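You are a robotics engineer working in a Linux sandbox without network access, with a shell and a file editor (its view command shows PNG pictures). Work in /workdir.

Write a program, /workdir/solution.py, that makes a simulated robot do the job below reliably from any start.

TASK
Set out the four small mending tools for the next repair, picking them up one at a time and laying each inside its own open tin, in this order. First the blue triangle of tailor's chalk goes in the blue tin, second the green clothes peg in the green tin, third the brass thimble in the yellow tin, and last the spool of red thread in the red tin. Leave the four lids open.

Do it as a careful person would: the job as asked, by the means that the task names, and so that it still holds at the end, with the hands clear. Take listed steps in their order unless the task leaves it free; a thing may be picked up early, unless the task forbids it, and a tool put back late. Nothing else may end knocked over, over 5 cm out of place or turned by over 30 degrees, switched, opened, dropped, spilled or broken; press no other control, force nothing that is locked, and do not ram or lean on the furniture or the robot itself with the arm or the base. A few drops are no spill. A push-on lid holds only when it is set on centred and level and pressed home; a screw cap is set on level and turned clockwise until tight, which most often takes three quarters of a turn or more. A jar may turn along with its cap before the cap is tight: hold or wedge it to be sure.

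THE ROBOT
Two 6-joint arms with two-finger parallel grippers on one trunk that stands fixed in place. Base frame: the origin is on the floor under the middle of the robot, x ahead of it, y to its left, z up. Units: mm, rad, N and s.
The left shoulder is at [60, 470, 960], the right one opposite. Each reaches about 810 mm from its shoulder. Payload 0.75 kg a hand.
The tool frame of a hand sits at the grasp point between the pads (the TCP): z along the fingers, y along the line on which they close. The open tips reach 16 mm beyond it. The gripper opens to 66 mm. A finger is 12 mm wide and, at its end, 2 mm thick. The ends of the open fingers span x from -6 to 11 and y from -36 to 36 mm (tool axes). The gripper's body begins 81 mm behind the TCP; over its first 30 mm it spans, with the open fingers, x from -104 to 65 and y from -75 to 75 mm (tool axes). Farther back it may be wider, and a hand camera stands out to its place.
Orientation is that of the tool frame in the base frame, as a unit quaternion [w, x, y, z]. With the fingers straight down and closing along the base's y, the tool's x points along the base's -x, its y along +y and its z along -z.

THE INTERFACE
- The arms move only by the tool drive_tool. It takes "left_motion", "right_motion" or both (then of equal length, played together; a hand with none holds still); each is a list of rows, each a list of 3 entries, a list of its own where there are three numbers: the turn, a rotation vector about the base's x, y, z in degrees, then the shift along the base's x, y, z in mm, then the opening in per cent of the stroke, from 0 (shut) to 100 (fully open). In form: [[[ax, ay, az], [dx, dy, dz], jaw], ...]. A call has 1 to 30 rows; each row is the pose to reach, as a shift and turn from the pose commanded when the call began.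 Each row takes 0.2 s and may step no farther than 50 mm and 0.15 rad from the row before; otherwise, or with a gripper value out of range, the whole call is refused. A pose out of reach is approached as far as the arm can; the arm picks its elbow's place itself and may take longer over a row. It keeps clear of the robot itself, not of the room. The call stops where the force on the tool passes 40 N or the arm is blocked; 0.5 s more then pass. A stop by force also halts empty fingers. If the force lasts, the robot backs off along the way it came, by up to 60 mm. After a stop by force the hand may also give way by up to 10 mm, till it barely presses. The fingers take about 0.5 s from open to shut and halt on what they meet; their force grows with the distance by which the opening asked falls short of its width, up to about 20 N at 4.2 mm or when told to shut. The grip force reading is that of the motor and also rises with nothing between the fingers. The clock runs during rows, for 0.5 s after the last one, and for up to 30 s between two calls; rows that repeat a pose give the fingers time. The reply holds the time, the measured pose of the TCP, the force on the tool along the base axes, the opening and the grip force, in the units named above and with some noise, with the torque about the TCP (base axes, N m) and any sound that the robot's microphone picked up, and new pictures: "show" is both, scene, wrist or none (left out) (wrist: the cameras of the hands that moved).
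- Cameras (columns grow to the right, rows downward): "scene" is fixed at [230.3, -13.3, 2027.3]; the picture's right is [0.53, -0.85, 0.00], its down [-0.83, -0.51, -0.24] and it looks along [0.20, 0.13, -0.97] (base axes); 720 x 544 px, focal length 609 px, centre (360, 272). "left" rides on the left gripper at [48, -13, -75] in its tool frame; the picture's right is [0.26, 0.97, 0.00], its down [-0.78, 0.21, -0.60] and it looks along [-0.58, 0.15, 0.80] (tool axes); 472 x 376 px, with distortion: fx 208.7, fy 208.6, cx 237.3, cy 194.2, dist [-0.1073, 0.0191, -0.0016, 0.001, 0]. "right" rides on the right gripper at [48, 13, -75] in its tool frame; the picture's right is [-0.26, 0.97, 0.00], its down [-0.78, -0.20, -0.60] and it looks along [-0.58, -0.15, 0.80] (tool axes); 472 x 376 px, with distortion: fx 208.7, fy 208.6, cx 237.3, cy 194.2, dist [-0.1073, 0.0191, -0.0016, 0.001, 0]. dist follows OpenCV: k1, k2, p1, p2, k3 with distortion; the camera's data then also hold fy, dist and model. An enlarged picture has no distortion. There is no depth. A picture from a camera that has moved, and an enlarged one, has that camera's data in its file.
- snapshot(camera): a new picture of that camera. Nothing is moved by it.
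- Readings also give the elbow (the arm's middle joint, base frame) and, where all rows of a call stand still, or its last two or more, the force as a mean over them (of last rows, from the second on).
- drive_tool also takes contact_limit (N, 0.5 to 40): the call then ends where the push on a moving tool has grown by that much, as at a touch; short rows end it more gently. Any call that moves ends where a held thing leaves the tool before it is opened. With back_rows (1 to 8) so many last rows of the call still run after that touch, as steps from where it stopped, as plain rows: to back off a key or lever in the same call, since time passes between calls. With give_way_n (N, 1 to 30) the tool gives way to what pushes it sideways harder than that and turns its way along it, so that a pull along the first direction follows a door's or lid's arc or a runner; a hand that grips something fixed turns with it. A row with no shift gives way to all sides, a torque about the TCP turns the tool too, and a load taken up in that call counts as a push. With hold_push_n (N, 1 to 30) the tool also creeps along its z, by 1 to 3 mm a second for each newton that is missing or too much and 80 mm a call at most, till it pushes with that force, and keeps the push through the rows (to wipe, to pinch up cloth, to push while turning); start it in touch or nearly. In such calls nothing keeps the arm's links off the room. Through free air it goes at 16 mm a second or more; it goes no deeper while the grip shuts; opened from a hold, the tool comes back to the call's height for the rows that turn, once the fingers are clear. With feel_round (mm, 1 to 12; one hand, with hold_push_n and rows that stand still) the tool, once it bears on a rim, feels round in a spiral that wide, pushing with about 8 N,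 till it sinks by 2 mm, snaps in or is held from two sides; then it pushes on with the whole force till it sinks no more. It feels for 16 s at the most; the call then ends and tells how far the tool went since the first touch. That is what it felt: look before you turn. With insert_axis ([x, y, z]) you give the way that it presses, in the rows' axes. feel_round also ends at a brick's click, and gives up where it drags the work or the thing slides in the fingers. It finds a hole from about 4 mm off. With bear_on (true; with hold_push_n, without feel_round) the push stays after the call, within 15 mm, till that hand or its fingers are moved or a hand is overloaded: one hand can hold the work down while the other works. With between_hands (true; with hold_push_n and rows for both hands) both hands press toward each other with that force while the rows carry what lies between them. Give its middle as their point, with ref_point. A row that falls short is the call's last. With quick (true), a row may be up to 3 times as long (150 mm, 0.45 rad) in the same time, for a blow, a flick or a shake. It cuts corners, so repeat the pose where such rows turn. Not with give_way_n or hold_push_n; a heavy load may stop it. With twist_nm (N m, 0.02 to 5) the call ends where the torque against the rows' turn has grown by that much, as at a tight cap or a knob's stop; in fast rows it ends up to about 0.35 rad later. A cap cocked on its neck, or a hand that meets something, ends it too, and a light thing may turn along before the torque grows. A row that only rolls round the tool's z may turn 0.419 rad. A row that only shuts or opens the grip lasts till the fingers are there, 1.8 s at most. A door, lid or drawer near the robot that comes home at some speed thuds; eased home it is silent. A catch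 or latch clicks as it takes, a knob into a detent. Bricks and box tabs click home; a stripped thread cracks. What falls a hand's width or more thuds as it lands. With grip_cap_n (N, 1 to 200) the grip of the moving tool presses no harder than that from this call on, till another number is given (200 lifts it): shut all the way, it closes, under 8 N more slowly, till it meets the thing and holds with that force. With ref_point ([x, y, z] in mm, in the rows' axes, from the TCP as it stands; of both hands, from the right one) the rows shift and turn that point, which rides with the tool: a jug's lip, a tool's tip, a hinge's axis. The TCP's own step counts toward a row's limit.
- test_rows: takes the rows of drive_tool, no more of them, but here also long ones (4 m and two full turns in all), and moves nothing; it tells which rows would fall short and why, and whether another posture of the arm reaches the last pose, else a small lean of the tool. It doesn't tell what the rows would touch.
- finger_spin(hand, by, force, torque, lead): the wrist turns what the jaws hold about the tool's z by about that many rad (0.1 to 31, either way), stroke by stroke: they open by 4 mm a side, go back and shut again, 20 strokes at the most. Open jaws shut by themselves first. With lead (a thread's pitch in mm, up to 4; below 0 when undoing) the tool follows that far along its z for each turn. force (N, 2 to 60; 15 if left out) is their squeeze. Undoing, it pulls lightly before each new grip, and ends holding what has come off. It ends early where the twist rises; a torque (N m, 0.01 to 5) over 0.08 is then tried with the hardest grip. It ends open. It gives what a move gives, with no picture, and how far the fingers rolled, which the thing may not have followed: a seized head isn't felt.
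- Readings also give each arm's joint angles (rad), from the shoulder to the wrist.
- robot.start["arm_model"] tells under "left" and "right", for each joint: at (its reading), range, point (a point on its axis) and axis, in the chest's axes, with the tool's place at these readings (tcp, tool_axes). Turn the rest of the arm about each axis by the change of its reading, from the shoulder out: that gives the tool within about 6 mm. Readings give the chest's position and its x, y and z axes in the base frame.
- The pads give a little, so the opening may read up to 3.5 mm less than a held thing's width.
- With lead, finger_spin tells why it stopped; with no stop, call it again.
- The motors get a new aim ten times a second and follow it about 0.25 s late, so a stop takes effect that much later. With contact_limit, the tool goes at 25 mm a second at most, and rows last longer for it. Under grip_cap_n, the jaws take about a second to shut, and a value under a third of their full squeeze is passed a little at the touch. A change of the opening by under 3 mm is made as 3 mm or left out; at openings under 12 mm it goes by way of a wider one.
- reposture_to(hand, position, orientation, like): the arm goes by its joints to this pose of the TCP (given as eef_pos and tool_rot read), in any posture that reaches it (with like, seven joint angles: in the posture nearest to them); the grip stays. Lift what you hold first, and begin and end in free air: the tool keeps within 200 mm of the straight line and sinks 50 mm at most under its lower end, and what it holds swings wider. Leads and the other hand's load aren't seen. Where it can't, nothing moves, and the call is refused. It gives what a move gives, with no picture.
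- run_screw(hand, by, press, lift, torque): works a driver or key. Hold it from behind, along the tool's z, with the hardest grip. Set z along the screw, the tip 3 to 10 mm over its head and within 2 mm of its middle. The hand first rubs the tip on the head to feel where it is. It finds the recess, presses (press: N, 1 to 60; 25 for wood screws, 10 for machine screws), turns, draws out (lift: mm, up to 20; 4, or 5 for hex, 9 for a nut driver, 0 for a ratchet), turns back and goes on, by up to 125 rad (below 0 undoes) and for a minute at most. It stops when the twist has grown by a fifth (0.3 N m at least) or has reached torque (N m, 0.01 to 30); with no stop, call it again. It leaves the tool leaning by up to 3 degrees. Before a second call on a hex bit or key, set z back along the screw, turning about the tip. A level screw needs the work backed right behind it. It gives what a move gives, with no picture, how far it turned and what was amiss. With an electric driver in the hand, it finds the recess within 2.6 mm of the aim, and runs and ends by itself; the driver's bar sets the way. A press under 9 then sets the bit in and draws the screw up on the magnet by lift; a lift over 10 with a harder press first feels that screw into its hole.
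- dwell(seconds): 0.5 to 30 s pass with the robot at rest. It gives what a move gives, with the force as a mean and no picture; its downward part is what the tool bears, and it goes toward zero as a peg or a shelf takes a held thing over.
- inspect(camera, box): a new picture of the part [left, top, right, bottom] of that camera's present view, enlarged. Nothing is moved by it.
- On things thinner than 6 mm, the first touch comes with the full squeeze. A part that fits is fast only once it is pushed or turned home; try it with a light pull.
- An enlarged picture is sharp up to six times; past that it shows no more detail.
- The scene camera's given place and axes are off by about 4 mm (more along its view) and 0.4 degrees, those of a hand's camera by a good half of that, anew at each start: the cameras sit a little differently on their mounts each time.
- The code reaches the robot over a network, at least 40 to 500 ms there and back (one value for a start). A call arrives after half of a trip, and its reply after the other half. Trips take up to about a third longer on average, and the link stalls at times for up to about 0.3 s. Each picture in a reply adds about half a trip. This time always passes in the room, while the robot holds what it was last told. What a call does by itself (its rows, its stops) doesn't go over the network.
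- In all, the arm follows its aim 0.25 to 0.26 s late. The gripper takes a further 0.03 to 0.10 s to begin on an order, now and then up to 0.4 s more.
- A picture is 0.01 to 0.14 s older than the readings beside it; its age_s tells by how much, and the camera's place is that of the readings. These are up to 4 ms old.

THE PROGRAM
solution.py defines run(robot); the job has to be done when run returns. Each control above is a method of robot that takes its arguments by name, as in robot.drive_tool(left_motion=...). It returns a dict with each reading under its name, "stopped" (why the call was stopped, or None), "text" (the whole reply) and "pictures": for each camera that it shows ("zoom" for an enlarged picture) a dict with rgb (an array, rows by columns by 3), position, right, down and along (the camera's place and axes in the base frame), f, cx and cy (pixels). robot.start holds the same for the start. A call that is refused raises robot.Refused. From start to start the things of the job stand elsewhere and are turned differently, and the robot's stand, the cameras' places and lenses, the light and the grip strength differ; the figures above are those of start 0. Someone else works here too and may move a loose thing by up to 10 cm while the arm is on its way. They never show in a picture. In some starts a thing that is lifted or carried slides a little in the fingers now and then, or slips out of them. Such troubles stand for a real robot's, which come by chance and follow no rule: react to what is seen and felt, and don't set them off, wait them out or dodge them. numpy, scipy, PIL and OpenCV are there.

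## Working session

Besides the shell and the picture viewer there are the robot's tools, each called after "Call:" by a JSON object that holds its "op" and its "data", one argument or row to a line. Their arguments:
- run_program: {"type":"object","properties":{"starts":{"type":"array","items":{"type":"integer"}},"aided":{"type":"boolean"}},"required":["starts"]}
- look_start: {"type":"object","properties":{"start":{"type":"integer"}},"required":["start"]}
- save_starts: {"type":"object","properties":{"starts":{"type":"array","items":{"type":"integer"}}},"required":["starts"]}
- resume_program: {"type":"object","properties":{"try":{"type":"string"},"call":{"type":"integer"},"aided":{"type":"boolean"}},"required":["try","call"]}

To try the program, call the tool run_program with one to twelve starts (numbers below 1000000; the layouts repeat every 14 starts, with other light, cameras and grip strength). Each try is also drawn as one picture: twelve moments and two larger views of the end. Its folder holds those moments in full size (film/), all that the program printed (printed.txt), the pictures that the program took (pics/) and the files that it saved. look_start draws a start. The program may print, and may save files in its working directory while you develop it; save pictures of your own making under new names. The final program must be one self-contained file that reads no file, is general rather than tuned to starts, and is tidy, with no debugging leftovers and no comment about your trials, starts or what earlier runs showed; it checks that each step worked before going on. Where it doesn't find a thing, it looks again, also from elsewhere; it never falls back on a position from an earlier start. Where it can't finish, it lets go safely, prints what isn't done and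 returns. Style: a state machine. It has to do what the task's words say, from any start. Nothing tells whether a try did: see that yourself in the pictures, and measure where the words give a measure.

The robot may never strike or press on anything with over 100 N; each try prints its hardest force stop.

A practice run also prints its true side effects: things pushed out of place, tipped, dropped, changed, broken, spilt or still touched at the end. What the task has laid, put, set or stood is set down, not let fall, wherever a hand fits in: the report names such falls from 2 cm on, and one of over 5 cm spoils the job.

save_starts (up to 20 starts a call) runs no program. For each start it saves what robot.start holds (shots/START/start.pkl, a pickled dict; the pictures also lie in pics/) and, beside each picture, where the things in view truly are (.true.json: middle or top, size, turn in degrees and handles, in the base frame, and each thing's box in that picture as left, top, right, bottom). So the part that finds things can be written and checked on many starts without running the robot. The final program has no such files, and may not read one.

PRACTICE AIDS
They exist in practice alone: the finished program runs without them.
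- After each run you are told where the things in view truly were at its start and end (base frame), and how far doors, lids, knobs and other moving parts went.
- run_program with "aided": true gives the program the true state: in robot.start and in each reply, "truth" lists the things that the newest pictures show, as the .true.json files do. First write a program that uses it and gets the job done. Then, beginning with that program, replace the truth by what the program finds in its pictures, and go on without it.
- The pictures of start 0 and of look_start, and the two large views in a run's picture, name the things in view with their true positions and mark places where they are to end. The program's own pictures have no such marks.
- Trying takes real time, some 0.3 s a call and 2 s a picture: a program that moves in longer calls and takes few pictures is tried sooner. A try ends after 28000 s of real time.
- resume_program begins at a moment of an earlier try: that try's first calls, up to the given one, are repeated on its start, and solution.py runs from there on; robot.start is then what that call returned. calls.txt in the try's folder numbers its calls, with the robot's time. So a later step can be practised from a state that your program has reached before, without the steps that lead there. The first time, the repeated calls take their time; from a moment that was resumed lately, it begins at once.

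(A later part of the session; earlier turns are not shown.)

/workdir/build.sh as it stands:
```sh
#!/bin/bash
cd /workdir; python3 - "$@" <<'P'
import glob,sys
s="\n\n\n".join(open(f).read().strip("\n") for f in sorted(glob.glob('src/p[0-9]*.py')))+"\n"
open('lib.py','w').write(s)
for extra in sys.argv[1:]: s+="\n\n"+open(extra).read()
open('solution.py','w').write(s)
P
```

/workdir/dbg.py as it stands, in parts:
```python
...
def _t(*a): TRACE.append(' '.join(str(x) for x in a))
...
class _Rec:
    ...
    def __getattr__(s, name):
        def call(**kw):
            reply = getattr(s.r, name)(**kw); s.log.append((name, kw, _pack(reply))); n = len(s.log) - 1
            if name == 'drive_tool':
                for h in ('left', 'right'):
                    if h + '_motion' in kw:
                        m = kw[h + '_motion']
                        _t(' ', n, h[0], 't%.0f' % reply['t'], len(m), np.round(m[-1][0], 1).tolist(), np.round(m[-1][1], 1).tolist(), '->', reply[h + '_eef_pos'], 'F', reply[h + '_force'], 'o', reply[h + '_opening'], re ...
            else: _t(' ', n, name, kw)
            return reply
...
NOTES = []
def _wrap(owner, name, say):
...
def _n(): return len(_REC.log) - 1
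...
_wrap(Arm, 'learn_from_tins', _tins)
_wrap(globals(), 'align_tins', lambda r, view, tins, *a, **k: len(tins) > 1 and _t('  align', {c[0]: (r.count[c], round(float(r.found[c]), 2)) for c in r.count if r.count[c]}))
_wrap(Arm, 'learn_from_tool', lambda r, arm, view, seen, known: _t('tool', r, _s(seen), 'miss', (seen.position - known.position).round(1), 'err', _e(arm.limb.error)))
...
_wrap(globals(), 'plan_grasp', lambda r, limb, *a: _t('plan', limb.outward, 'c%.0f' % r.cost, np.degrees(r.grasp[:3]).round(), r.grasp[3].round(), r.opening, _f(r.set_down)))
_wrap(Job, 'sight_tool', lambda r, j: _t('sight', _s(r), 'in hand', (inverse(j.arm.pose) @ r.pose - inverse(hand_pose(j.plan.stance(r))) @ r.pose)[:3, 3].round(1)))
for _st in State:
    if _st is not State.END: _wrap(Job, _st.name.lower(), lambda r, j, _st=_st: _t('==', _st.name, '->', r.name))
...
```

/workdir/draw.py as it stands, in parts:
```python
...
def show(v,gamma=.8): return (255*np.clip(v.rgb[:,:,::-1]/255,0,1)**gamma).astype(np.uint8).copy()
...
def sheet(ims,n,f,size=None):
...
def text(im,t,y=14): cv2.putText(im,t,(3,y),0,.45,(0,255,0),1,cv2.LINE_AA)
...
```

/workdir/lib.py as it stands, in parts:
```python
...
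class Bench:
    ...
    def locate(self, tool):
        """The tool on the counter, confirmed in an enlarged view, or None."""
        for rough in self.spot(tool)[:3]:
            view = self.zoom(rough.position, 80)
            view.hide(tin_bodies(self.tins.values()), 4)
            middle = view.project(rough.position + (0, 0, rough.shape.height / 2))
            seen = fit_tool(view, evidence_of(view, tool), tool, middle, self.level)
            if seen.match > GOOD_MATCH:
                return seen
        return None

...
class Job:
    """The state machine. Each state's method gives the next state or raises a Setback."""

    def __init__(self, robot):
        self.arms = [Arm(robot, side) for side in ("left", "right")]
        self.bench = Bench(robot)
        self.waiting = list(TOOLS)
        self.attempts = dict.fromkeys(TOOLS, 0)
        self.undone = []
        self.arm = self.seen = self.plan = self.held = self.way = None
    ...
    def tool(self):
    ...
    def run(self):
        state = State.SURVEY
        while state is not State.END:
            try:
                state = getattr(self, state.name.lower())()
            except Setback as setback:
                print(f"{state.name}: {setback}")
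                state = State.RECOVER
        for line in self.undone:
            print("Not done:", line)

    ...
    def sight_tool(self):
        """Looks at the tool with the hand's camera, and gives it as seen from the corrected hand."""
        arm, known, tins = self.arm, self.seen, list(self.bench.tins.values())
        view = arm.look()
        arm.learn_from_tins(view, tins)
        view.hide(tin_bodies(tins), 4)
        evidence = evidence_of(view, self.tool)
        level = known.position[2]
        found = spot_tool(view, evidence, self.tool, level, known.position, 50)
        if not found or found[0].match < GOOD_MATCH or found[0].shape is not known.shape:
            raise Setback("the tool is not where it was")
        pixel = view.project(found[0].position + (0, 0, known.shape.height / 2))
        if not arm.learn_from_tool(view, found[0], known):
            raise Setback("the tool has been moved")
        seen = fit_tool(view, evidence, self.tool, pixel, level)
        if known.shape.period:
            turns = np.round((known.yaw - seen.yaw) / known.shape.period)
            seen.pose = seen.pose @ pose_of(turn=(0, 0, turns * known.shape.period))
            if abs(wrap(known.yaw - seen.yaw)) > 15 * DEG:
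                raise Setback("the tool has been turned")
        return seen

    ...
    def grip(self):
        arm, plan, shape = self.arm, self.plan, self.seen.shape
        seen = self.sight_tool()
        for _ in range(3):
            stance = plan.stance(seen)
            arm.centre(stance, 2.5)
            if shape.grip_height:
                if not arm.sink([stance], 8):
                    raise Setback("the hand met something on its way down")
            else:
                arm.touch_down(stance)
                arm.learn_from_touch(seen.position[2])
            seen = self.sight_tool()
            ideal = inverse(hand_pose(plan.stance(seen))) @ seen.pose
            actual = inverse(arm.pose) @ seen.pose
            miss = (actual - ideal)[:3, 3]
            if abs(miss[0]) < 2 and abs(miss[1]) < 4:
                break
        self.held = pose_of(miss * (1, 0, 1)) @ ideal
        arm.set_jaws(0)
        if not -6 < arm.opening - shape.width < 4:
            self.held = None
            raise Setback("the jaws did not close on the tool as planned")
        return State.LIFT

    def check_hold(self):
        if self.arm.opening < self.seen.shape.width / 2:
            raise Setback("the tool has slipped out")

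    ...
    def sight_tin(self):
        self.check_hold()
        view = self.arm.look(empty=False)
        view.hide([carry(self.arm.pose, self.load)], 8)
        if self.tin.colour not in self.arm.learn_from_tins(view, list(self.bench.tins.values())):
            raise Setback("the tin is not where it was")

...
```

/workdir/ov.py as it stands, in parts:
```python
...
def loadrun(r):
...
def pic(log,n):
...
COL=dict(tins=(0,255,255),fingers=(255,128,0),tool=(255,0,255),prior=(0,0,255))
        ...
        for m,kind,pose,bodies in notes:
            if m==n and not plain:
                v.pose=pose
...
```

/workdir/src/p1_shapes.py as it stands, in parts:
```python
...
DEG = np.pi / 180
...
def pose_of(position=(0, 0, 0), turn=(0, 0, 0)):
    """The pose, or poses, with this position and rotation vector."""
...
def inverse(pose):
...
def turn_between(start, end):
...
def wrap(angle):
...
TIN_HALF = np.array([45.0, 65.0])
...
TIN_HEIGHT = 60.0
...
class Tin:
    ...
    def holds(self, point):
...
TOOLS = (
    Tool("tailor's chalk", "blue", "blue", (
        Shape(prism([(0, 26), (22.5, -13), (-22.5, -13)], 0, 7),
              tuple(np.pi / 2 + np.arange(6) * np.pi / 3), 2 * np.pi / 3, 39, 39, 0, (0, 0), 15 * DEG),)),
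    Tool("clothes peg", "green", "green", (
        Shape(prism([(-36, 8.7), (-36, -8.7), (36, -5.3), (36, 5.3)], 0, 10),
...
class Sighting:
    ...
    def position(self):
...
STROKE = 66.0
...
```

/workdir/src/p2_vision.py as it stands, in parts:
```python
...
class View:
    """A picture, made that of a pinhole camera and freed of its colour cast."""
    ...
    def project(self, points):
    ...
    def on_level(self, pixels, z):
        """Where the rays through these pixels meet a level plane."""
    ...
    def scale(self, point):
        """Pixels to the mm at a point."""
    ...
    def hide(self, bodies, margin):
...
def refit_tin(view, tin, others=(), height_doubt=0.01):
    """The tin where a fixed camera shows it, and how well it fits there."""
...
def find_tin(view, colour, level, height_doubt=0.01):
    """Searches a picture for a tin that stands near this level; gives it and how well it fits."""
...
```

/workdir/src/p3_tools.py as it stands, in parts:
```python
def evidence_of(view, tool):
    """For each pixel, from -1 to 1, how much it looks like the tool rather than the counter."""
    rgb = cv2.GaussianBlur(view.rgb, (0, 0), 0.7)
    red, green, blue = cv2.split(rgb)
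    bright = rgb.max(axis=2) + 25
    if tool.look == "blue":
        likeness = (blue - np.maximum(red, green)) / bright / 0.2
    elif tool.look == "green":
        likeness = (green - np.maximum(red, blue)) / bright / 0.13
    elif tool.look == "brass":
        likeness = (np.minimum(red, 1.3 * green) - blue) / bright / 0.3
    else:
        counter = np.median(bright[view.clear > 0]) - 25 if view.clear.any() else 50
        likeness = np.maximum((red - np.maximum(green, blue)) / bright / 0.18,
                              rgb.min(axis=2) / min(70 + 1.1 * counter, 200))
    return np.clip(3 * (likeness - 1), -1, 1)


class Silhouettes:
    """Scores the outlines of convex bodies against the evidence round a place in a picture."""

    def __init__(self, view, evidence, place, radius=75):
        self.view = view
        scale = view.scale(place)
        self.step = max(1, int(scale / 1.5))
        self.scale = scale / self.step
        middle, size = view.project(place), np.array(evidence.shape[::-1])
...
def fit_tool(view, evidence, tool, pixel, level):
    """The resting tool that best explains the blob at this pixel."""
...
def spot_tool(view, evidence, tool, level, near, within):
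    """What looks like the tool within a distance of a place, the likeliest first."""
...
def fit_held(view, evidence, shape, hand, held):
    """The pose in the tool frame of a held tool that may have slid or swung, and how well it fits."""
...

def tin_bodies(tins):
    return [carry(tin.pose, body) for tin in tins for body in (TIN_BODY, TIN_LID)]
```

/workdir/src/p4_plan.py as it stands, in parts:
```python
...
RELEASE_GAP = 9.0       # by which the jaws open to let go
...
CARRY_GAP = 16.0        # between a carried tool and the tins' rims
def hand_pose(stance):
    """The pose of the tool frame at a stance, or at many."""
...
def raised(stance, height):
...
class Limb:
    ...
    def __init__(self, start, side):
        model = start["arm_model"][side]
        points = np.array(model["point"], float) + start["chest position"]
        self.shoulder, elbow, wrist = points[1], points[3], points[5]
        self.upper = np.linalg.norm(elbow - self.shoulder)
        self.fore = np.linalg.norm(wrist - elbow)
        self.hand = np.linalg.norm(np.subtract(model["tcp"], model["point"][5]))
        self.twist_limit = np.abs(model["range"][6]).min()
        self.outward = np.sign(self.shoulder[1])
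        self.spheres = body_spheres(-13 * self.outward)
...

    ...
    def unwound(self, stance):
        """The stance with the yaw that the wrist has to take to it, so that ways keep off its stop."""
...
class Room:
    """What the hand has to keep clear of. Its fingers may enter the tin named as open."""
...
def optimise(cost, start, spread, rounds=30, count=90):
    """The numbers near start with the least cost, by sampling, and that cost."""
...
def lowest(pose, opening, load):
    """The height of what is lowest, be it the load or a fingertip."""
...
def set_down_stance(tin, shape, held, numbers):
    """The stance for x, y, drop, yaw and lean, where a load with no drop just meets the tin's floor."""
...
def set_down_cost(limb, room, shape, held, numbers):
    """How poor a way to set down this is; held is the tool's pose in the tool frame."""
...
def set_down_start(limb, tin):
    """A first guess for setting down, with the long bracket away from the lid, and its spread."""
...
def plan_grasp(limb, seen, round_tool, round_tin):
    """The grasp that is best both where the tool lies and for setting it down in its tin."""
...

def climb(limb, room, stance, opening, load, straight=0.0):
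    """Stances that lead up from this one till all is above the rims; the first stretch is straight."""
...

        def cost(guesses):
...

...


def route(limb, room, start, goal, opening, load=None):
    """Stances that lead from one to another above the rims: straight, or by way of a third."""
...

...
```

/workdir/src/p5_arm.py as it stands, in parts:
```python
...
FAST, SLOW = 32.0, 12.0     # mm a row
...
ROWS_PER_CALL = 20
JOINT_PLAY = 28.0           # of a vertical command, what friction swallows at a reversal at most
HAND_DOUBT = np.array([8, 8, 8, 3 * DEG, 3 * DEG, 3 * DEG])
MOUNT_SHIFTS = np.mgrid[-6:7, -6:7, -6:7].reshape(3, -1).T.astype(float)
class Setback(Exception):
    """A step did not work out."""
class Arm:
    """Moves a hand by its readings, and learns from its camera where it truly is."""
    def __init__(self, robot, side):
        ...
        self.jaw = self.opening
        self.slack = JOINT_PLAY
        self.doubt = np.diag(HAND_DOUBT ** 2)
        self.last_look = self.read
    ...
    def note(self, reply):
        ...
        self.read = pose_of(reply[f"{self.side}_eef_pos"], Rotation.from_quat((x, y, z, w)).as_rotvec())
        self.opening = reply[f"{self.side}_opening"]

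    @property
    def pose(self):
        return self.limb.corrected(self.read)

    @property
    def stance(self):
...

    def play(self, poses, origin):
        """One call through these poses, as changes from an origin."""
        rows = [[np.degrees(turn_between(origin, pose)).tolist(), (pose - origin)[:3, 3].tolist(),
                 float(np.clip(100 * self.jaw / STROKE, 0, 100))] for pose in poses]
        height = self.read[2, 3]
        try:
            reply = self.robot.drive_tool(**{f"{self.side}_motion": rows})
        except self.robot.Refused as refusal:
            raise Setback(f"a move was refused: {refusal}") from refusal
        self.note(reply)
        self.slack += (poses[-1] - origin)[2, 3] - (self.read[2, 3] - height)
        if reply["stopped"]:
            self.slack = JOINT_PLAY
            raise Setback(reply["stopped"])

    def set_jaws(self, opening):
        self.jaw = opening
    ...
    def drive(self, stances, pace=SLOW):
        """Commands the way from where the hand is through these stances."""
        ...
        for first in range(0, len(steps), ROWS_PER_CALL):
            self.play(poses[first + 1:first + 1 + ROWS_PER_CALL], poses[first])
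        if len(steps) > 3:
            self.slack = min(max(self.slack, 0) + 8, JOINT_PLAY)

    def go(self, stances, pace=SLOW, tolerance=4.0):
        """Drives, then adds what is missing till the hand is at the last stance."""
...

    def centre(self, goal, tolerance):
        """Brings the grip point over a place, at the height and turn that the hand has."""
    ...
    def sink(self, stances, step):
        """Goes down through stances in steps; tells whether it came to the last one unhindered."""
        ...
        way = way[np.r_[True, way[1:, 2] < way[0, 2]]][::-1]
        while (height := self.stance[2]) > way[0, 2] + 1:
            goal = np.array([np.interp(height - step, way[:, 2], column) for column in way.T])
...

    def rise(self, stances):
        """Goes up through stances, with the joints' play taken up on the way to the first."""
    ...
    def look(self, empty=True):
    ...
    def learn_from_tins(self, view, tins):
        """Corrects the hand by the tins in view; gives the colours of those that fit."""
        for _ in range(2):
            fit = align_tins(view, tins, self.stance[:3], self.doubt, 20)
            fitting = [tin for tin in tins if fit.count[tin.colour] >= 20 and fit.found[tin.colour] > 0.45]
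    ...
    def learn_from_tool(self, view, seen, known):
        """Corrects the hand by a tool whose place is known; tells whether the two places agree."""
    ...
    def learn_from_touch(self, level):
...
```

View /workdir/v/ov.png

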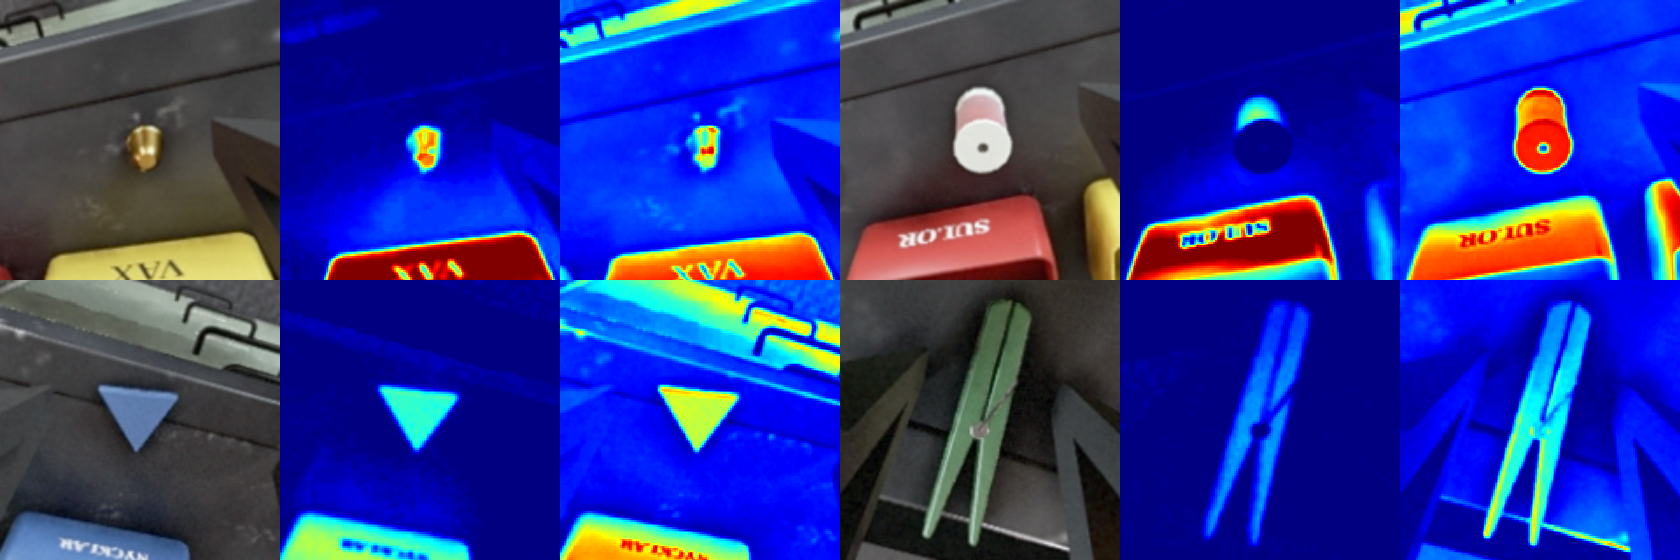

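```bash
cd /workdir && cat t_tool.py | head -40 && python3 - <<'P'
import re
s=open('src/p3_tools.py').read()
a=s.index('def evidence_of');b=s.index('class Silhouettes')
s=s[:a]+'''def evidence_of(view, tool, place):
    """For each pixel, from -1 to 1, how much it looks like the tool near a place rather than the counter."""
    rgb = cv2.GaussianBlur(view.rgb, (0, 0), 0.7)
    red, green, blue = cv2.split(rgb)
    bright = rgb.max(axis=2)
    counter = np.percentile(bright[view.clear > 0], 40) if view.clear.any() else 50
    chroma, saturation = {"blue": (blue - np.maximum(red, green), 0.2),
                          "green": (green - np.maximum(red, blue), 0.13),
                          "brass": (np.minimum(red, 1.3 * green) - blue, 0.3),
                          "spool": (red - np.maximum(green, blue), 0.25)}[tool.look]
    # The tins tint the counter round them, so the colour also has to stand out from its surroundings.
    size = 2 * int(min(23 * view.scale(place), 80)) + 1
    standing_out = cv2.morphologyEx(np.maximum(chroma, 0), cv2.MORPH_TOPHAT, np.ones((size, size), np.uint8))
    likeness = np.minimum(chroma / (bright + 25), 0.85 * standing_out / (counter + 25)) / saturation
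    if tool.look == "spool":
        white_or_pink = red - 2 * (bright - red) - 2 * np.maximum(green - blue, 0)
        likeness = np.maximum(likeness, white_or_pink / min(60 + 1.1 * counter, 190))
    return np.clip(3 * (likeness - 1), -1, 1)


'''+s[b:]
open('src/p3_tools.py','w').write(s)
P
./build.sh; python3 - <<'P'
from ov import *
log,notes=loadrun('006');ims=[]
cases=[(145,2),(218,3),(6,0),(84,1),(25,0),(31,0),(4,0)]
z=[n for n,(a,k,r) in enumerate(log) if a=='inspect'];print(z)
cases+=[(143,2),(216,3)] if 0 else []
for n,k in cases:
    v=View(pic(log,n))
    place=v.on_level(np.array(v.clear.shape[::-1])/2,925)
    E=evidence_of(v,TOOLS[k],place);im=show(v,.7)
    im[cv2.morphologyEx((E>0).astype(np.uint8),cv2.MORPH_GRADIENT,np.ones((2,2)))>0]=(255,0,255)
    text(im,str(n));ims.append(im)
sheet(ims,4,'v/ov.png',(420,335))
P
```

```text
from util import load,truth
from draw import *
import time,sys
NM=['tailors chalk','clothes peg','thimble','thread spool']
def truepose(t,k):
    p=pose_of(t['centre'][:2]+[925],(0,0,t['yaw']*DEG))
    return p
if __name__=='__main__':
  ims=[]
  for s in map(int,sys.argv[1:]):
    st=load(s);T=truth(s);v=View(st['pictures']['scene']);t0=time.time();o=[]
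    tin,q=find_tin(v,'blue',925);off=tin.pose[:3,3]-T['blue hinged tin']['centre']+[0,0,30]
    tins=[Tin(c,pose_of(T[c+' hinged tin']['centre'][:2]+[925]+off)) for c in('blue','green','yellow','red')]
    v.hide(tin_bodies(tins),3)
    for k,tool in enumerate(TOOLS):
        ev=evidence_of(v,tool);S=spot_tool(v,ev,tool,925,tins[k].pose[:3,3],450)
        if not S: o.append('none');continue
        a=S[0];o.append('%s y%.0f/%.0f s%d m%.2f(%.2f)'%((a.position-off-T[NM[k]]['centre'])[:2].round(),a.yaw/DEG,T[NM[k]]['yaw'],tool.shapes.index(a.shape),a.match,S[1].match if len(S)>1 else 0))
    print(s,' | '.join(o),'%.1fs'%(time.time()-t0))
[4, 60, 62, 143, 154, 166, 178, 190, 203, 216, 235, 254, 273, 292, 311]
```

View /workdir/v/ov.png

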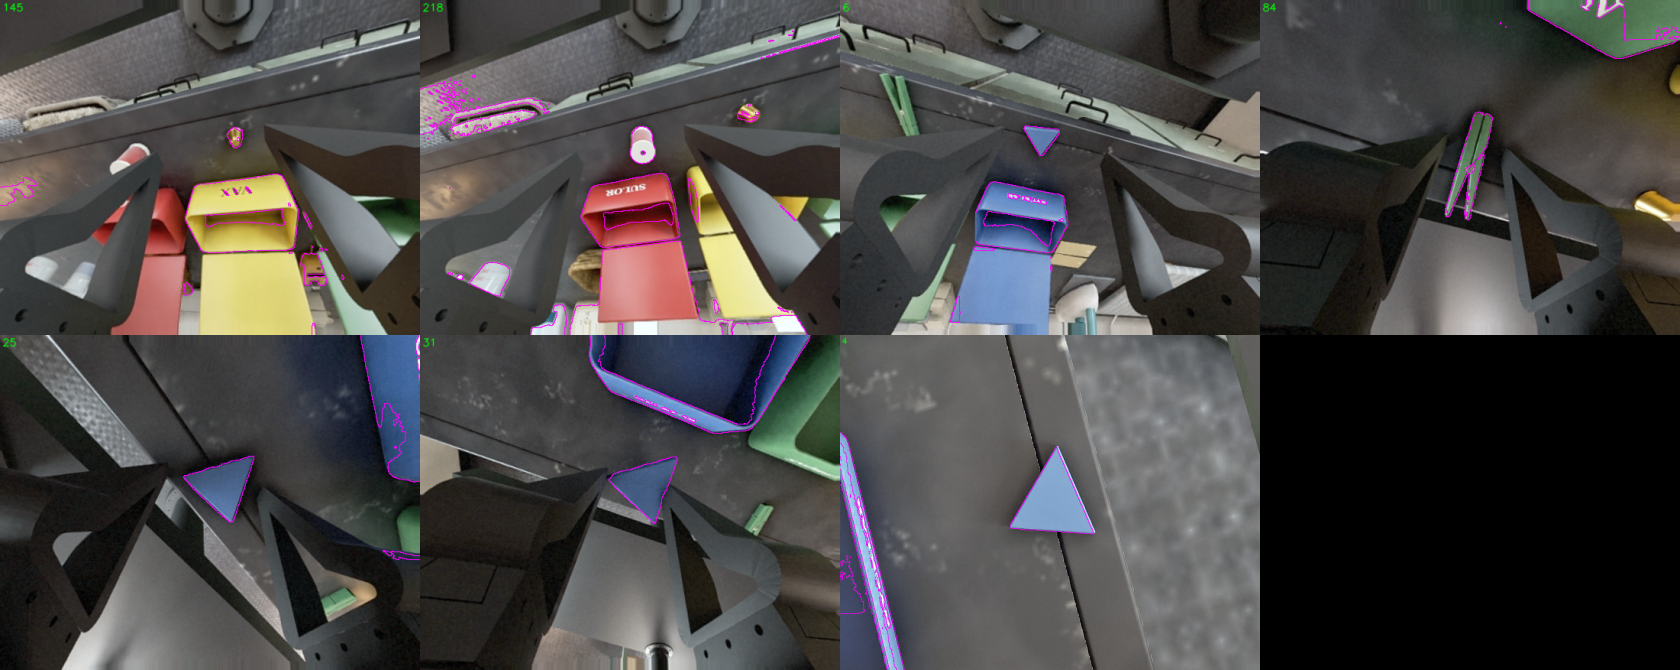

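```bash
cd /workdir; python3 - <<'P'
from ov import *
log,_=loadrun('006');prev={};out=[]
for n,(a,k,r) in enumerate(log):
    if a=='drive_tool':
        h='left' if 'left_motion' in k else 'right';m=k[h+'_motion'][-1][1];z=r[h+'_eef_pos'][2]
        if h in prev and m[2]<-1.5 and abs(m[0])+abs(m[1])<12 and (60<n<135 or 216<n<256): out.append('%d:%.0f/%.0f z%.0f F%.0f'%(n,-m[2],prev[h]-z,z,r[h+'_force'][2]))
        prev[h]=z
print('  '.join(out))
P
```

```text
67:13/27 z1015 F6  70:12/11 z1016 F6  71:12/6 z1010 F4  72:12/6 z1004 F6  73:12/9 z995 F5  74:12/10 z985 F7  75:12/13 z972 F7  76:11/12 z960 F7  78:8/7 z953 F7  79:6/7 z946 F7  80:3/2 z944 F6  81:3/3 z941 F7  82:3/0 z941 F12  91:17/10 z1036 F8  97:7/11 z1017 F8  99:10/16 z1001 F5  100:10/6 z995 F6  101:10/8 z987 F-1  102:10/5 z982 F6  103:10/2 z980 F6  107:3/0 z1003 F7  109:6/3 z1053 F-12  115:5/5 z1188 F-16  117:65/64 z1172 F12  121:2/2 z1191 F-15  123:69/68 z1172 F12  129:70/71 z1170 F13  134:69/69 z1172 F12  222:12/16 z1010 F4  223:12/13 z997 F3  224:2/0 z997 F2  225:2/1 z996 F3  227:8/2 z994 F5  241:12/12 z1019 F4  242:12/12 z1007 F2  243:12/7 z1000 F4  244:5/2 z998 F2  245:3/1 z998 F4
```

```bash
cd /workdir && python3 - <<'P'
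s=open('src/p5_arm.py').read()
s=s.replace('''JOINT_PLAY = 28.0           # of a vertical command, what friction swallows at a reversal at most
''','''JOINT_PLAY = 45.0           # of a vertical command, what the joints' friction may swallow
LEAST_DRAG = 7.0            # N; the upward force that friction feigns in a free descent
FELT = 4.5                  # N; the force beyond that which counts as a touch
''')
s=s.replace('''        self.slack = JOINT_PLAY
        self.doubt''','''        self.drags = [LEAST_DRAG]
        self.doubt''')
s=s.replace('''        self.opening = reply[f"{self.side}_opening"]
''','''        self.opening = reply[f"{self.side}_opening"]
        self.lift = reply[f"{self.side}_force"][2]
''')
a=s.index('    def play(');b=s.index('    def set_jaws')
s=s[:a]+'''    def play(self, poses, origin):
        """One call through these poses, as changes from an origin; tells whether all were in reach."""
        rows = [[np.degrees(turn_between(origin, pose)).tolist(), (pose - origin)[:3, 3].tolist(),
                 float(np.clip(100 * self.jaw / STROKE, 0, 100))] for pose in poses]
        try:
            reply = self.robot.drive_tool(**{f"{self.side}_motion": rows})
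        except self.robot.Refused as refusal:
            raise Setback(f"a move was refused: {refusal}") from refusal
        self.note(reply)
        if reply["stopped"]:
            raise Setback(reply["stopped"])
        return "out of reach" not in reply["text"]

'''+s[b:]
s=s.replace('''            self.play(poses[first + 1:first + 1 + ROWS_PER_CALL], poses[first])
        if len(steps) > 3:
            self.slack = min(max(self.slack, 0) + 8, JOINT_PLAY)
''','''            if not self.play(poses[first + 1:first + 1 + ROWS_PER_CALL], poses[first]):
                if np.linalg.norm((way[-1] - self.stance)[:3]) > 25:
                    raise Setback("the way leads out of the arm's reach")
                return
''')
a=s.index('        while (height := self.stance[2])');b=s.index('    def rise')
s=s[:a]+'''        allowance = np.ptp(way[:, 2]) + JOINT_PLAY
        while (height := self.stance[2]) > way[0, 2] + 1:
            goal = np.array([np.interp(height - step, way[:, 2], column) for column in way.T])
            goal[2] = min(goal[2], height - 2)
            self.drive([goal])
            allowance -= height - goal[2]
            progress = (height - self.stance[2]) / (height - goal[2])
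            if progress > 0.75:
                self.drags.append(self.lift)
            elif allowance < 0 or self.lift > max(np.percentile(self.drags[-15:], 80), LEAST_DRAG) + FELT:
                self.drive([raised(self.stance, 6)])
                return False
        return True

    def descend(self, stances, step):
        if not self.sink(stances, step):
            raise Setback("the hand met something on its way down")

    def touch_down(self, stance):
        """Goes down till the hand rests on something near the height of a stance."""
        self.sink([raised(stance, 6)], 8)
        if self.stance[2] > stance[2] + 12 or self.sink([stance, raised(stance, -16)], 2.5):
            raise Setback("nothing was felt at the expected height")

'''+s[b:]
s=s.replace('''        for _ in range(2):
            fit = align_tins''','''        if not tins:
            return []
        for _ in range(2):
            fit = align_tins''')
s=s.replace('''    def centre(self''','''    def travel(self, room, goals, load=None, tolerance=20.0):
        """Goes above the rims from goal to goal."""
        way = [self.stance]
        for goal in goals:
            way += route(self.limb, room, way[-1], goal, max(self.jaw, self.opening), load)
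        self.go(way[1:], FAST, tolerance)

    def centre(self''')
s=s.replace("self.lift","self.upward_force")
open('src/p5_arm.py','w').write(s)

s=open('src/p4_plan.py').read()
a=s.index('def climb');b=s.index('def route')
s=s[:a]+'''def eased(limb, room, stance, opening, load=None, leeway=(20, 20, 10, 10 * DEG, 8 * DEG, 8 * DEG)):
    """A stance near this one that keeps clear of the room and of the arm's limits."""
    def cost(guesses):
        departure = (guesses - stance) / np.maximum(leeway, 1e-6)
        return room.cost(limb, hand_pose(guesses), opening, load) + (departure ** 2).sum(axis=-1) / 2

    return optimise(cost, stance, leeway, 14, 48)[0]


def climb(limb, room, stance, opening, load, straight=0.0):
    """Stances that lead up from this one till all is above the rims; the first stretch is straight."""
    stances = [stance, raised(stance, straight)] if straight else [stance]
    top = room.level + TIN_HEIGHT + CARRY_GAP
    while (missing := top - lowest(hand_pose(stances[-1]), opening, load)) > 1:
        above = raised(stances[-1], max(missing / np.ceil(missing / 16), 4))
        stances.append(eased(limb, room, above, opening, load, (3, 3, 0, 4 * DEG, 2.5 * DEG, 2.5 * DEG)))
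    return stances


'''+s[b:]
open('src/p4_plan.py','w').write(s)
P
cat > src/p6_job.py <<'P'
# --------------------------------------------------------------- the bench

GOOD_TIN = 0.55
GOOD_MATCH = 0.65


class Bench:
    """What is known of the counter's level, the tins and the tools."""

    def __init__(self, robot):
        self.robot = robot
        self.level = None
        self.tins = {}
        self.sightings = {}
        self.view = None

    def survey(self):
        """Takes a new picture with the scene camera and finds the tins in it."""
        self.view = View(self.robot.snapshot(camera="scene")["pictures"]["scene"])
        refits = [refit_tin(self.view, tin, self.others(tin)) for tin in self.tins.values()]
        self.tins = {tin.colour: tin for tin, quality in refits if quality > GOOD_TIN}
        self.find_tins(self.view)

    def others(self, tin):
        return [other for other in self.tins.values() if other is not tin]

    def find_tins(self, view):
        """Searches a view for the tins that are missing."""
        missing = [tool.tin for tool in TOOLS if tool.tin not in self.tins]
        if self.level is None:
            fits = [find_tin(view, colour, self.robot.start["chest position"][2], 40) for colour in missing]
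            levels = [tin.pose[2, 3] for tin, quality in fits if quality > GOOD_TIN]
            if not levels:
                return
            self.level = float(np.median(levels))
        for colour in missing:
            tin, quality = find_tin(view, colour, self.level)
            if quality > GOOD_TIN:
                self.tins[colour] = tin

    def zoom(self, place, radius):
        """An enlarged view of the scene camera round a place."""
        size = np.array(self.view.clear.shape[::-1])
        half = radius * self.view.scale(place) * size / size[1]
        middle = np.clip(self.view.project(place), half, size - half)
        box = np.round(np.r_[middle - half, middle + half]).astype(int).tolist()
        return View(self.robot.inspect(camera="scene", box=box)["pictures"]["zoom"])

    def spot(self, view, tool):
        """What may be the tool on the free counter before and beside the tins, the likeliest first."""
        if tool.tin not in self.tins:
            return []
        view.hide(tin_bodies(self.tins.values()), 2)
        tin = self.tins[tool.tin]
        before = carry(tin.pose, [(-100, 0, 0)])[0]
        found = spot_tool(view, evidence_of(view, tool, before), tool, self.level, before, 600)
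        return [seen for seen in found
                if seen.match > 0.4 and carry(inverse(tin.pose), [seen.position])[0, 0] < TIN_HALF[0]]

    def locate(self, tool):
        """The tool on the counter, confirmed in an enlarged view, or None."""
        for rough in self.spot(self.view, tool)[:3]:
            view = self.zoom(rough.position, 80)
            view.hide(tin_bodies(self.tins.values()), 4)
            middle = view.project(rough.position + (0, 0, rough.shape.height / 2))
            seen = fit_tool(view, evidence_of(view, tool, rough.position), tool, middle, self.level)
            if seen.match > GOOD_MATCH:
                return seen
        return None

    def shows_stowed(self, tool):
        """Whether the scene camera shows the tool in its tin."""
        tin = self.tins.get(tool.tin)
        return tin is not None and lies_in(self.zoom(tin.pose[:3, 3], 90), tool, tin)

    def room(self, but=None, opened=None):
        things = [seen for tool, seen in self.sightings.items() if tool is not but]
        level = self.robot.start["chest position"][2] if self.level is None else self.level
        return Room(level, list(self.tins.values()), things, opened)


# ----------------------------------------------------------------- the job

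ATTEMPTS = 10           # setbacks with one tool before it is given up
DOORSTEP = 100.0        # before its tin, a carried tool is looked at


class State(Enum):
    SURVEY = auto()
    SEARCH = auto()
    PLAN = auto()
    APPROACH = auto()
    GRIP = auto()
    LIFT = auto()
    CARRY = auto()
    SET_DOWN = auto()
    RELEASE = auto()
    CHECK = auto()
    RECOVER = auto()
    PUT_BACK = auto()
    REVIEW = auto()
    END = auto()


class Job:
    """The state machine. Each state's method gives the next state or raises a Setback."""

    def __init__(self, robot):
        self.arms = [Arm(robot, side) for side in ("left", "right")]
        self.bench = Bench(robot)
        self.waiting = list(TOOLS)
        self.setbacks = 0
        self.deliveries = 0
        self.arm = self.arms[0]
        self.seen = self.chosen = self.held = self.source = self.way = None

    @property
    def tool(self):
        return self.waiting[0]

    @property
    def tin(self):
        return self.bench.tins[self.tool.tin]

    @property
    def load(self):
        return None if self.held is None else carry(self.held, self.seen.shape.points)

    def run(self):
        state = State.SURVEY
        while state is not State.END:
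            try:
                state = getattr(self, state.name.lower())()
            except Setback as setback:
                print(f"{state.name}: {setback}")
                self.setbacks += 1
                state = State.RECOVER if self.setbacks < ATTEMPTS + 5 else State.END

    # Steps that the states share

    def next_tool(self):
        self.waiting.pop(0)
        self.setbacks = 0
        return State.SURVEY if self.waiting else State.REVIEW

    def overhead(self, arm, low):
        """A stance on the high way between a hand's rest and a low stance."""
        share = np.array([0.3, 0.3, 0.7, 0.5, 0.5, 0.5])
        low = arm.limb.unwound(low)
        return eased(arm.limb, self.bench.room(), low + share * (arm.rest - low), STROKE)

    def park(self, arm):
        """Brings a hand that is above the rims to its rest, out of the scene camera's view."""
        if not arm.resting:
            arm.travel(self.bench.room(), [self.overhead(arm, arm.stance), arm.rest])

    def go_and_see(self, arm, seen):
        """Brings a hand to where its camera shows a tool together with the tins."""
        facing = self.tin.pose[:3, 0]
        lookout = np.r_[seen.position - 45 * facing + (0, 0, 115), np.arctan2(facing[1], facing[0]), 0, 0]
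        lookout = eased(arm.limb, self.bench.room(), lookout, STROKE)
        arm.jaw = STROKE
        arm.travel(self.bench.room(), [self.overhead(arm, lookout), lookout] if arm.resting else [lookout])

    def look_for_tool(self, arm, near):
        """The hand camera's view, the evidence in it, and the tool if it shows it near a place."""
        tins = list(self.bench.tins.values())
        view = arm.look()
        arm.learn_from_tins(view, tins)
        view.hide(tin_bodies(tins), 4)
        evidence = evidence_of(view, self.tool, near)
        found = spot_tool(view, evidence, self.tool, near[2], near, 50)
        return view, evidence, found[0] if found and found[0].match > GOOD_MATCH else None

    def sight_tool(self):
        """Checks that the tool lies as it did, and gives it as seen from the corrected hand."""
        known = self.seen
        view, evidence, seen = self.look_for_tool(self.arm, known.position)
        if seen is None or seen.shape is not known.shape:
            raise Setback("the tool is not where it was")
        pixel = view.project(seen.position + (0, 0, known.shape.height / 2))
        if not self.arm.learn_from_tool(view, seen, known):
            raise Setback("the tool has been moved")
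        seen = fit_tool(view, evidence, self.tool, pixel, known.position[2])
        if known.shape.period:
            turns = np.round((known.yaw - seen.yaw) / known.shape.period)
            seen.pose = seen.pose @ pose_of(turn=(0, 0, turns * known.shape.period))
            if abs(wrap(known.yaw - seen.yaw)) > 15 * DEG:
                raise Setback("the tool has been turned")
        return seen

    def sight_tin(self):
        """Checks that the tool is still held and its tin is in place; gives the view."""
        self.check_hold()
        view = self.arm.look(empty=False)
        clear = view.clear
        view.hide([carry(self.arm.pose, self.load)], 8)
        if self.tin.colour not in self.arm.learn_from_tins(view, list(self.bench.tins.values())):
            raise Setback("the tin is not where it was")
        view.clear = clear
        return view

    def check_hold(self):
        if self.arm.opening < self.seen.shape.width / 2:
            raise Setback("the tool has slipped out")

    def way_up(self, stance):
        shape = self.seen.shape
        return climb(self.arm.limb, self.bench.room(self.tool), stance, self.chosen.opening, self.load,
                     shape.height + 10 - shape.grip_height)

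    def way_out(self):
        """Stances that lead up from wherever the hand is, be it in a tin."""
        arm = self.arm
        within = next((tin for tin in self.bench.tins.values() if tin.holds(arm.stance[:3])), None)
        room = self.bench.room(self.waiting[0] if self.waiting else None, within)
        return climb(arm.limb, room, arm.stance, arm.opening, self.load, 8)[1:]

    def plan_set_down(self):
        limb, room, shape = self.arm.limb, self.bench.room(self.tool, self.tin), self.seen.shape
        numbers, _ = optimise(lambda numbers: set_down_cost(limb, room, shape, self.held, numbers),
                              self.chosen.set_down, set_down_start(limb, self.tin)[1] / 2)
        self.way = climb(limb, room, set_down_stance(self.tin, shape, self.held, numbers),
                         shape.span + RELEASE_GAP, self.load)

    # The states

    def survey(self):
        for arm in self.arms:
            self.park(arm)
        self.bench.survey()
        self.bench.sightings = {tool: found[0] for tool in self.waiting
                                if (found := self.bench.spot(self.bench.view, tool))}
        self.seen = self.bench.locate(self.tool)
        if self.seen is not None:
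            return State.PLAN
        return self.next_tool() if self.bench.shows_stowed(self.tool) else State.SEARCH

    def search(self):
        """Looks along the counter with the hand cameras for what the scene camera does not show."""
        for arm in self.arms:
            self.arm, arm.jaw = arm, STROKE
            for inward in (0, 220, 440):
                post = arm.rest + (0, -inward * arm.limb.outward, -50, 0, 0, 0)
                arm.travel(self.bench.room(), [eased(arm.limb, self.bench.room(), post, STROKE)])
                view = arm.look()
                arm.learn_from_tins(view, list(self.bench.tins.values()))
                self.bench.find_tins(view)
                for rough in self.bench.spot(view, self.tool)[:1]:
                    self.go_and_see(arm, rough)
                    self.seen = self.look_for_tool(arm, rough.position)[2]
                    if self.seen is not None:
                        return State.PLAN
            self.park(arm)
        self.setbacks += ATTEMPTS // 2
        raise Setback(f"the {self.tool.name} or its tin was not found")

    def plan(self):
        rooms = self.bench.room(self.tool), self.bench.room(self.tool, self.tin)
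        arm, self.chosen = min(((arm, plan_grasp(arm.limb, self.seen, *rooms)) for arm in self.arms),
                               key=lambda choice: choice[1].cost)
        if arm is not self.arm:
            self.park(self.arm)
        self.arm = arm
        return State.APPROACH

    def approach(self):
        arm, plan = self.arm, self.chosen
        self.go_and_see(arm, self.seen)
        way = self.way_up(plan.stance(self.sight_tool()))
        arm.jaw = plan.opening
        arm.travel(self.bench.room(self.tool), [raised(way[-1], 12)], tolerance=12)
        arm.descend(self.way_up(plan.stance(self.sight_tool()))[:0:-1], 12)
        return State.GRIP

    def grip(self):
        arm, plan, shape = self.arm, self.chosen, self.seen.shape
        seen = self.sight_tool()
        for _ in range(3):
            stance = plan.stance(seen)
            arm.centre(stance, 2.5)
            if shape.grip_height:
                arm.descend([stance], 8)
            else:
                arm.touch_down(stance)
                arm.learn_from_touch(seen.position[2])
            seen = self.sight_tool()
            ideal = inverse(hand_pose(plan.stance(seen))) @ seen.pose
            miss = (inverse(arm.pose) @ seen.pose - ideal)[:3, 3]
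            if abs(miss[0]) < 2 and abs(miss[1]) < 4:
                break
        arm.set_jaws(0)
        if not -6 < arm.opening - shape.width < 4:
            arm.set_jaws(plan.opening)
            raise Setback("the jaws did not close on the tool as planned")
        self.held, self.source, self.deliveries = pose_of(miss * (1, 0, 1)) @ ideal, arm.stance, 0
        return State.LIFT

    def lift(self):
        self.arm.rise(self.way_up(self.arm.stance)[1:])
        self.check_hold()
        return State.CARRY

    def carry(self):
        arm, room = self.arm, self.bench.room(self.tool)
        self.deliveries += 1
        self.plan_set_down()
        doorstep = raised(self.way[-1], 10) - np.r_[DOORSTEP * self.tin.pose[:3, 0], 0, 0, 0]
        arm.travel(room, [eased(arm.limb, room, doorstep, arm.opening, self.load)], self.load, 10)
        view = self.sight_tin()
        evidence = evidence_of(view, self.tool, arm.stance[:3])
        held, match = fit_held(view, evidence, self.seen.shape, arm.pose, self.held)
        if match > GOOD_MATCH:
            self.held = held
        self.plan_set_down()
        arm.travel(room, [raised(self.way[-1], 10)], self.load, 8)
        return State.SET_DOWN

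    def set_down(self):
        arm, way = self.arm, self.way
        threshold = (way[-1] + way[-2]) / 2
        self.sight_tin()
        arm.centre(way[-1], 3)
        arm.descend([way[-1], threshold], 12)
        self.sight_tin()
        arm.centre(threshold, 2)
        arm.descend(way[-2:0:-1], 10)
        arm.touch_down(way[0])
        self.check_hold()
        return State.RELEASE

    def release(self):
        self.arm.set_jaws(self.seen.shape.span + RELEASE_GAP)
        self.held = None
        self.arm.rise(self.way_out())
        return State.CHECK

    def check(self):
        view = self.arm.look()
        self.arm.learn_from_tins(view, list(self.bench.tins.values()))
        return self.next_tool() if lies_in(view, self.tool, self.tin) else State.SURVEY

    def recover(self):
        """Brings the hand above the rims, with the tool if it still has it."""
        arm = self.arm
        arm.drive([arm.stance])
        if self.held is not None and arm.opening < self.seen.shape.width / 2:
            self.held = None
        if not arm.resting:
            arm.rise(self.way_out())
        if self.held is not None:
            return State.CARRY if self.deliveries < 2 else State.PUT_BACK
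        if not self.waiting:
            return State.REVIEW
        return State.SURVEY if self.setbacks < ATTEMPTS else self.next_tool()

    def put_back(self):
        """Sets the tool down where it was taken from, to begin anew."""
        arm, way = self.arm, self.way_up(self.source)
        arm.travel(self.bench.room(self.tool), [raised(way[-1], 10)], self.load, 8)
        if arm.sink(way[:0:-1], 12):
            arm.sink([way[0], raised(way[0], -16)], 3)
        arm.set_jaws(self.chosen.opening)
        self.held = None
        return State.RECOVER

    def review(self):
        for arm in self.arms:
            self.park(arm)
        self.bench.survey()
        for tool in TOOLS:
            if not self.bench.shows_stowed(tool):
                print(f"Not done: the {tool.name} is not seen in the open {tool.tin} tin.")
        return State.END


def run(robot):
    Job(robot).run()
P
python3 - <<'P'
s=open('/workdir/src/p5_arm.py').read()
s=s.replace('''        self.drags = [LEAST_DRAG]
''','''        self.rest = np.r_[self.limb.shoulder + (220, 90 * self.limb.outward, 190), 0, 0, 0]
        self.drags = [LEAST_DRAG]
''')
s=s.replace('''    def play(self''','''    @property
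    def resting(self):
        return np.linalg.norm((self.rest - self.stance)[:3]) < 40

    def play(self''')
open('/workdir/src/p5_arm.py','w').write(s)
s=open('/workdir/src/p3_tools.py').read()
s=s.replace('def tin_bodies','''def lies_in(view, tool, tin):
    return True


def tin_bodies''')
open('/workdir/src/p3_tools.py','w').write(s)
s=open('/workdir/dbg.py').read()
s=s.replace("j.plan.stance","j.chosen.stance").replace("round(float(r.found[c]), 2))","round(float(r.found[c]), 2))")
s=s.replace("reply['stopped'] or '')","reply['stopped'] or '', 'OUT-OF-REACH' if 'out of reach' in reply['text'] else '', [v for k, v in reply.items() if 'sound' in k or 'heard' in k] or '')")
s=s.replace("for _st in State:","_wrap(globals(), 'lies_in', lambda r, view, tool, tin: (_t('lies_in', tool.look, r), NOTES.append((_n(), 'in:' + tool.look, view.pose.copy(), [tin.pose.copy()]))))\nfor _st in State:")
open('/workdir/dbg.py','w').write(s)
s=open('/workdir/ov.py').read()
s=s.replace("if m==n and not plain:","if m==n and not plain and kind in COL:")
open('/workdir/ov.py','w').write(s)
P
./build.sh dbg.py && python3 -c "import solution"
```

```text
(no output)
```

Call:
{"op": "run_program", "data": {
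  "starts": [3]
}}

```text
start 3: the program ran to its end; ended at 283 s after 247 calls; force stops 0; side effects: none; picture: runs/007_start3/film.png
truly, at the start (base frame, mm): tailors chalk middle [295.0, 253.0, 928.0], turned 160.0 degrees; blue hinged tin top [435.0, 260.0, 929.0], turned -90.0 degrees; clothes peg middle [306.0, 90.0, 930.0], turned -173.0 degrees; green hinged tin top [435.0, 100.0, 929.0], turned -90.0 degrees; thimble middle [325.0, -50.0, 935.0], turned -90.0 degrees; yellow hinged tin top [435.0, -60.0, 929.0], turned -90.0 degrees; thread spool middle [325.0, -180.0, 947.0], turned -90.0 degrees; red hinged tin top [435.0, -220.0, 929.0], turned -90.0 degrees; peg leg ag middle [307.0, 98.0, 930.0], turned to -0.0 degrees (shut 0.0, open 17.0); green hinged tin lid middle [497.0, 100.0, 1031.0], turned to 105.0 degrees (shut 0.0, open 105.0); yellow hinged tin lid middle [497.0, -60.0, 1031.0], turned to 105.0 degrees (shut 0.0, open 105.0); green hinged tin middle [435.0, 100.0, 955.0], turned -90.0 degrees; red hinged tin lid middle [497.0, -220.0, 1031.0], turned to 105.0 degrees (shut 0.0, open 105.0); yellow hinged tin middle [435.0, -60.0, 955.0], turned -90.0 degrees; red hinged tin middle [435.0, -220.0, 955.0], turned -90.0 degrees; blue hinged tin lid middle [497.0, 260.0, 1031.0], turned to 105.0 degrees (shut 0.0, open 105.0)
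truly, at the end (base frame, mm): tailors chalk middle [436.0, 253.0, 932.0], turned 123.0 degrees; blue hinged tin top [434.0, 257.0, 929.0], turned -90.0 degrees; clothes peg middle [436.0, 96.0, 934.0], turned 180.0 degrees; green hinged tin top [435.0, 100.0, 929.0], turned -90.0 degrees; thimble middle [455.0, -71.0, 939.0], turned -80.0 degrees; yellow hinged tin top [434.0, -63.0, 929.0], turned -90.0 degrees; thread spool middle [444.0, -222.0, 951.0], turned -76.0 degrees; red hinged tin top [435.0, -220.0, 929.0], turned -90.0 degrees; yellow duster middle [432.0, -812.0, 926.0], its own corners [[314.0, -731.0, 926.0], [349.0, -925.0, 926.0], [545.0, -890.0, 926.0], [509.0, -696.0, 926.0]], 100% lying open; blue hinged tin lid middle [496.0, 257.0, 1031.0], turned to 105.0 degrees (shut 0.0, open 105.0); card laundry ticket middle [560.0, 410.0, 925.0], turned -90.0 degrees; measuring jug middle [610.0, -687.0, 983.0], turned -120.0 degrees; blue hinged tin middle [434.0, 257.0, 955.0], turned -90.0 degrees; red hinged tin lid middle [497.0, -220.0, 1031.0], turned to 105.0 degrees (shut 0.0, open 105.0); detergent cup middle [650.0, -530.0, 958.0], turned -90.0 degrees; red hinged tin middle [435.0, -220.0, 955.0], turned -90.0 degrees
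truly, parts that move: peg leg ag turns from 0 (shut) to 17 (open) degrees: -0 at the start, -0 to -0 on the way, -0 at the end; green hinged tin lid turns from 0 (shut) to 105 (open) degrees: 105 at the start, 105 to 105 on the way, 105 at the end; yellow hinged tin lid turns from 0 (shut) to 105 (open) degrees: 105 at the start, 104.9 to 105 on the way, 105 at the end; red hinged tin lid turns from 0 (shut) to 105 (open) degrees: 105 at the start, 105 to 105 on the way, 105 at the end; blue hinged tin lid turns from 0 (shut) to 105 (open) degrees: 105 at the start, 105 to 105 on the way, 105 at the end; peg leg cm turns from 0 (shut) to 17 (open) degrees: -0 at the start, -0 to -0 on the way, -0 at the end; peg leg cj turns from 0 (shut) to 17 (open) degrees: -0 at the start, -0 to -0 on the way, -0 at the end; peg leg cn turns from 0 (shut) to 17 (open) degrees: -0 at the start, -0 to -0 on the way, -0 at the end
calls 248 cpu 24
```

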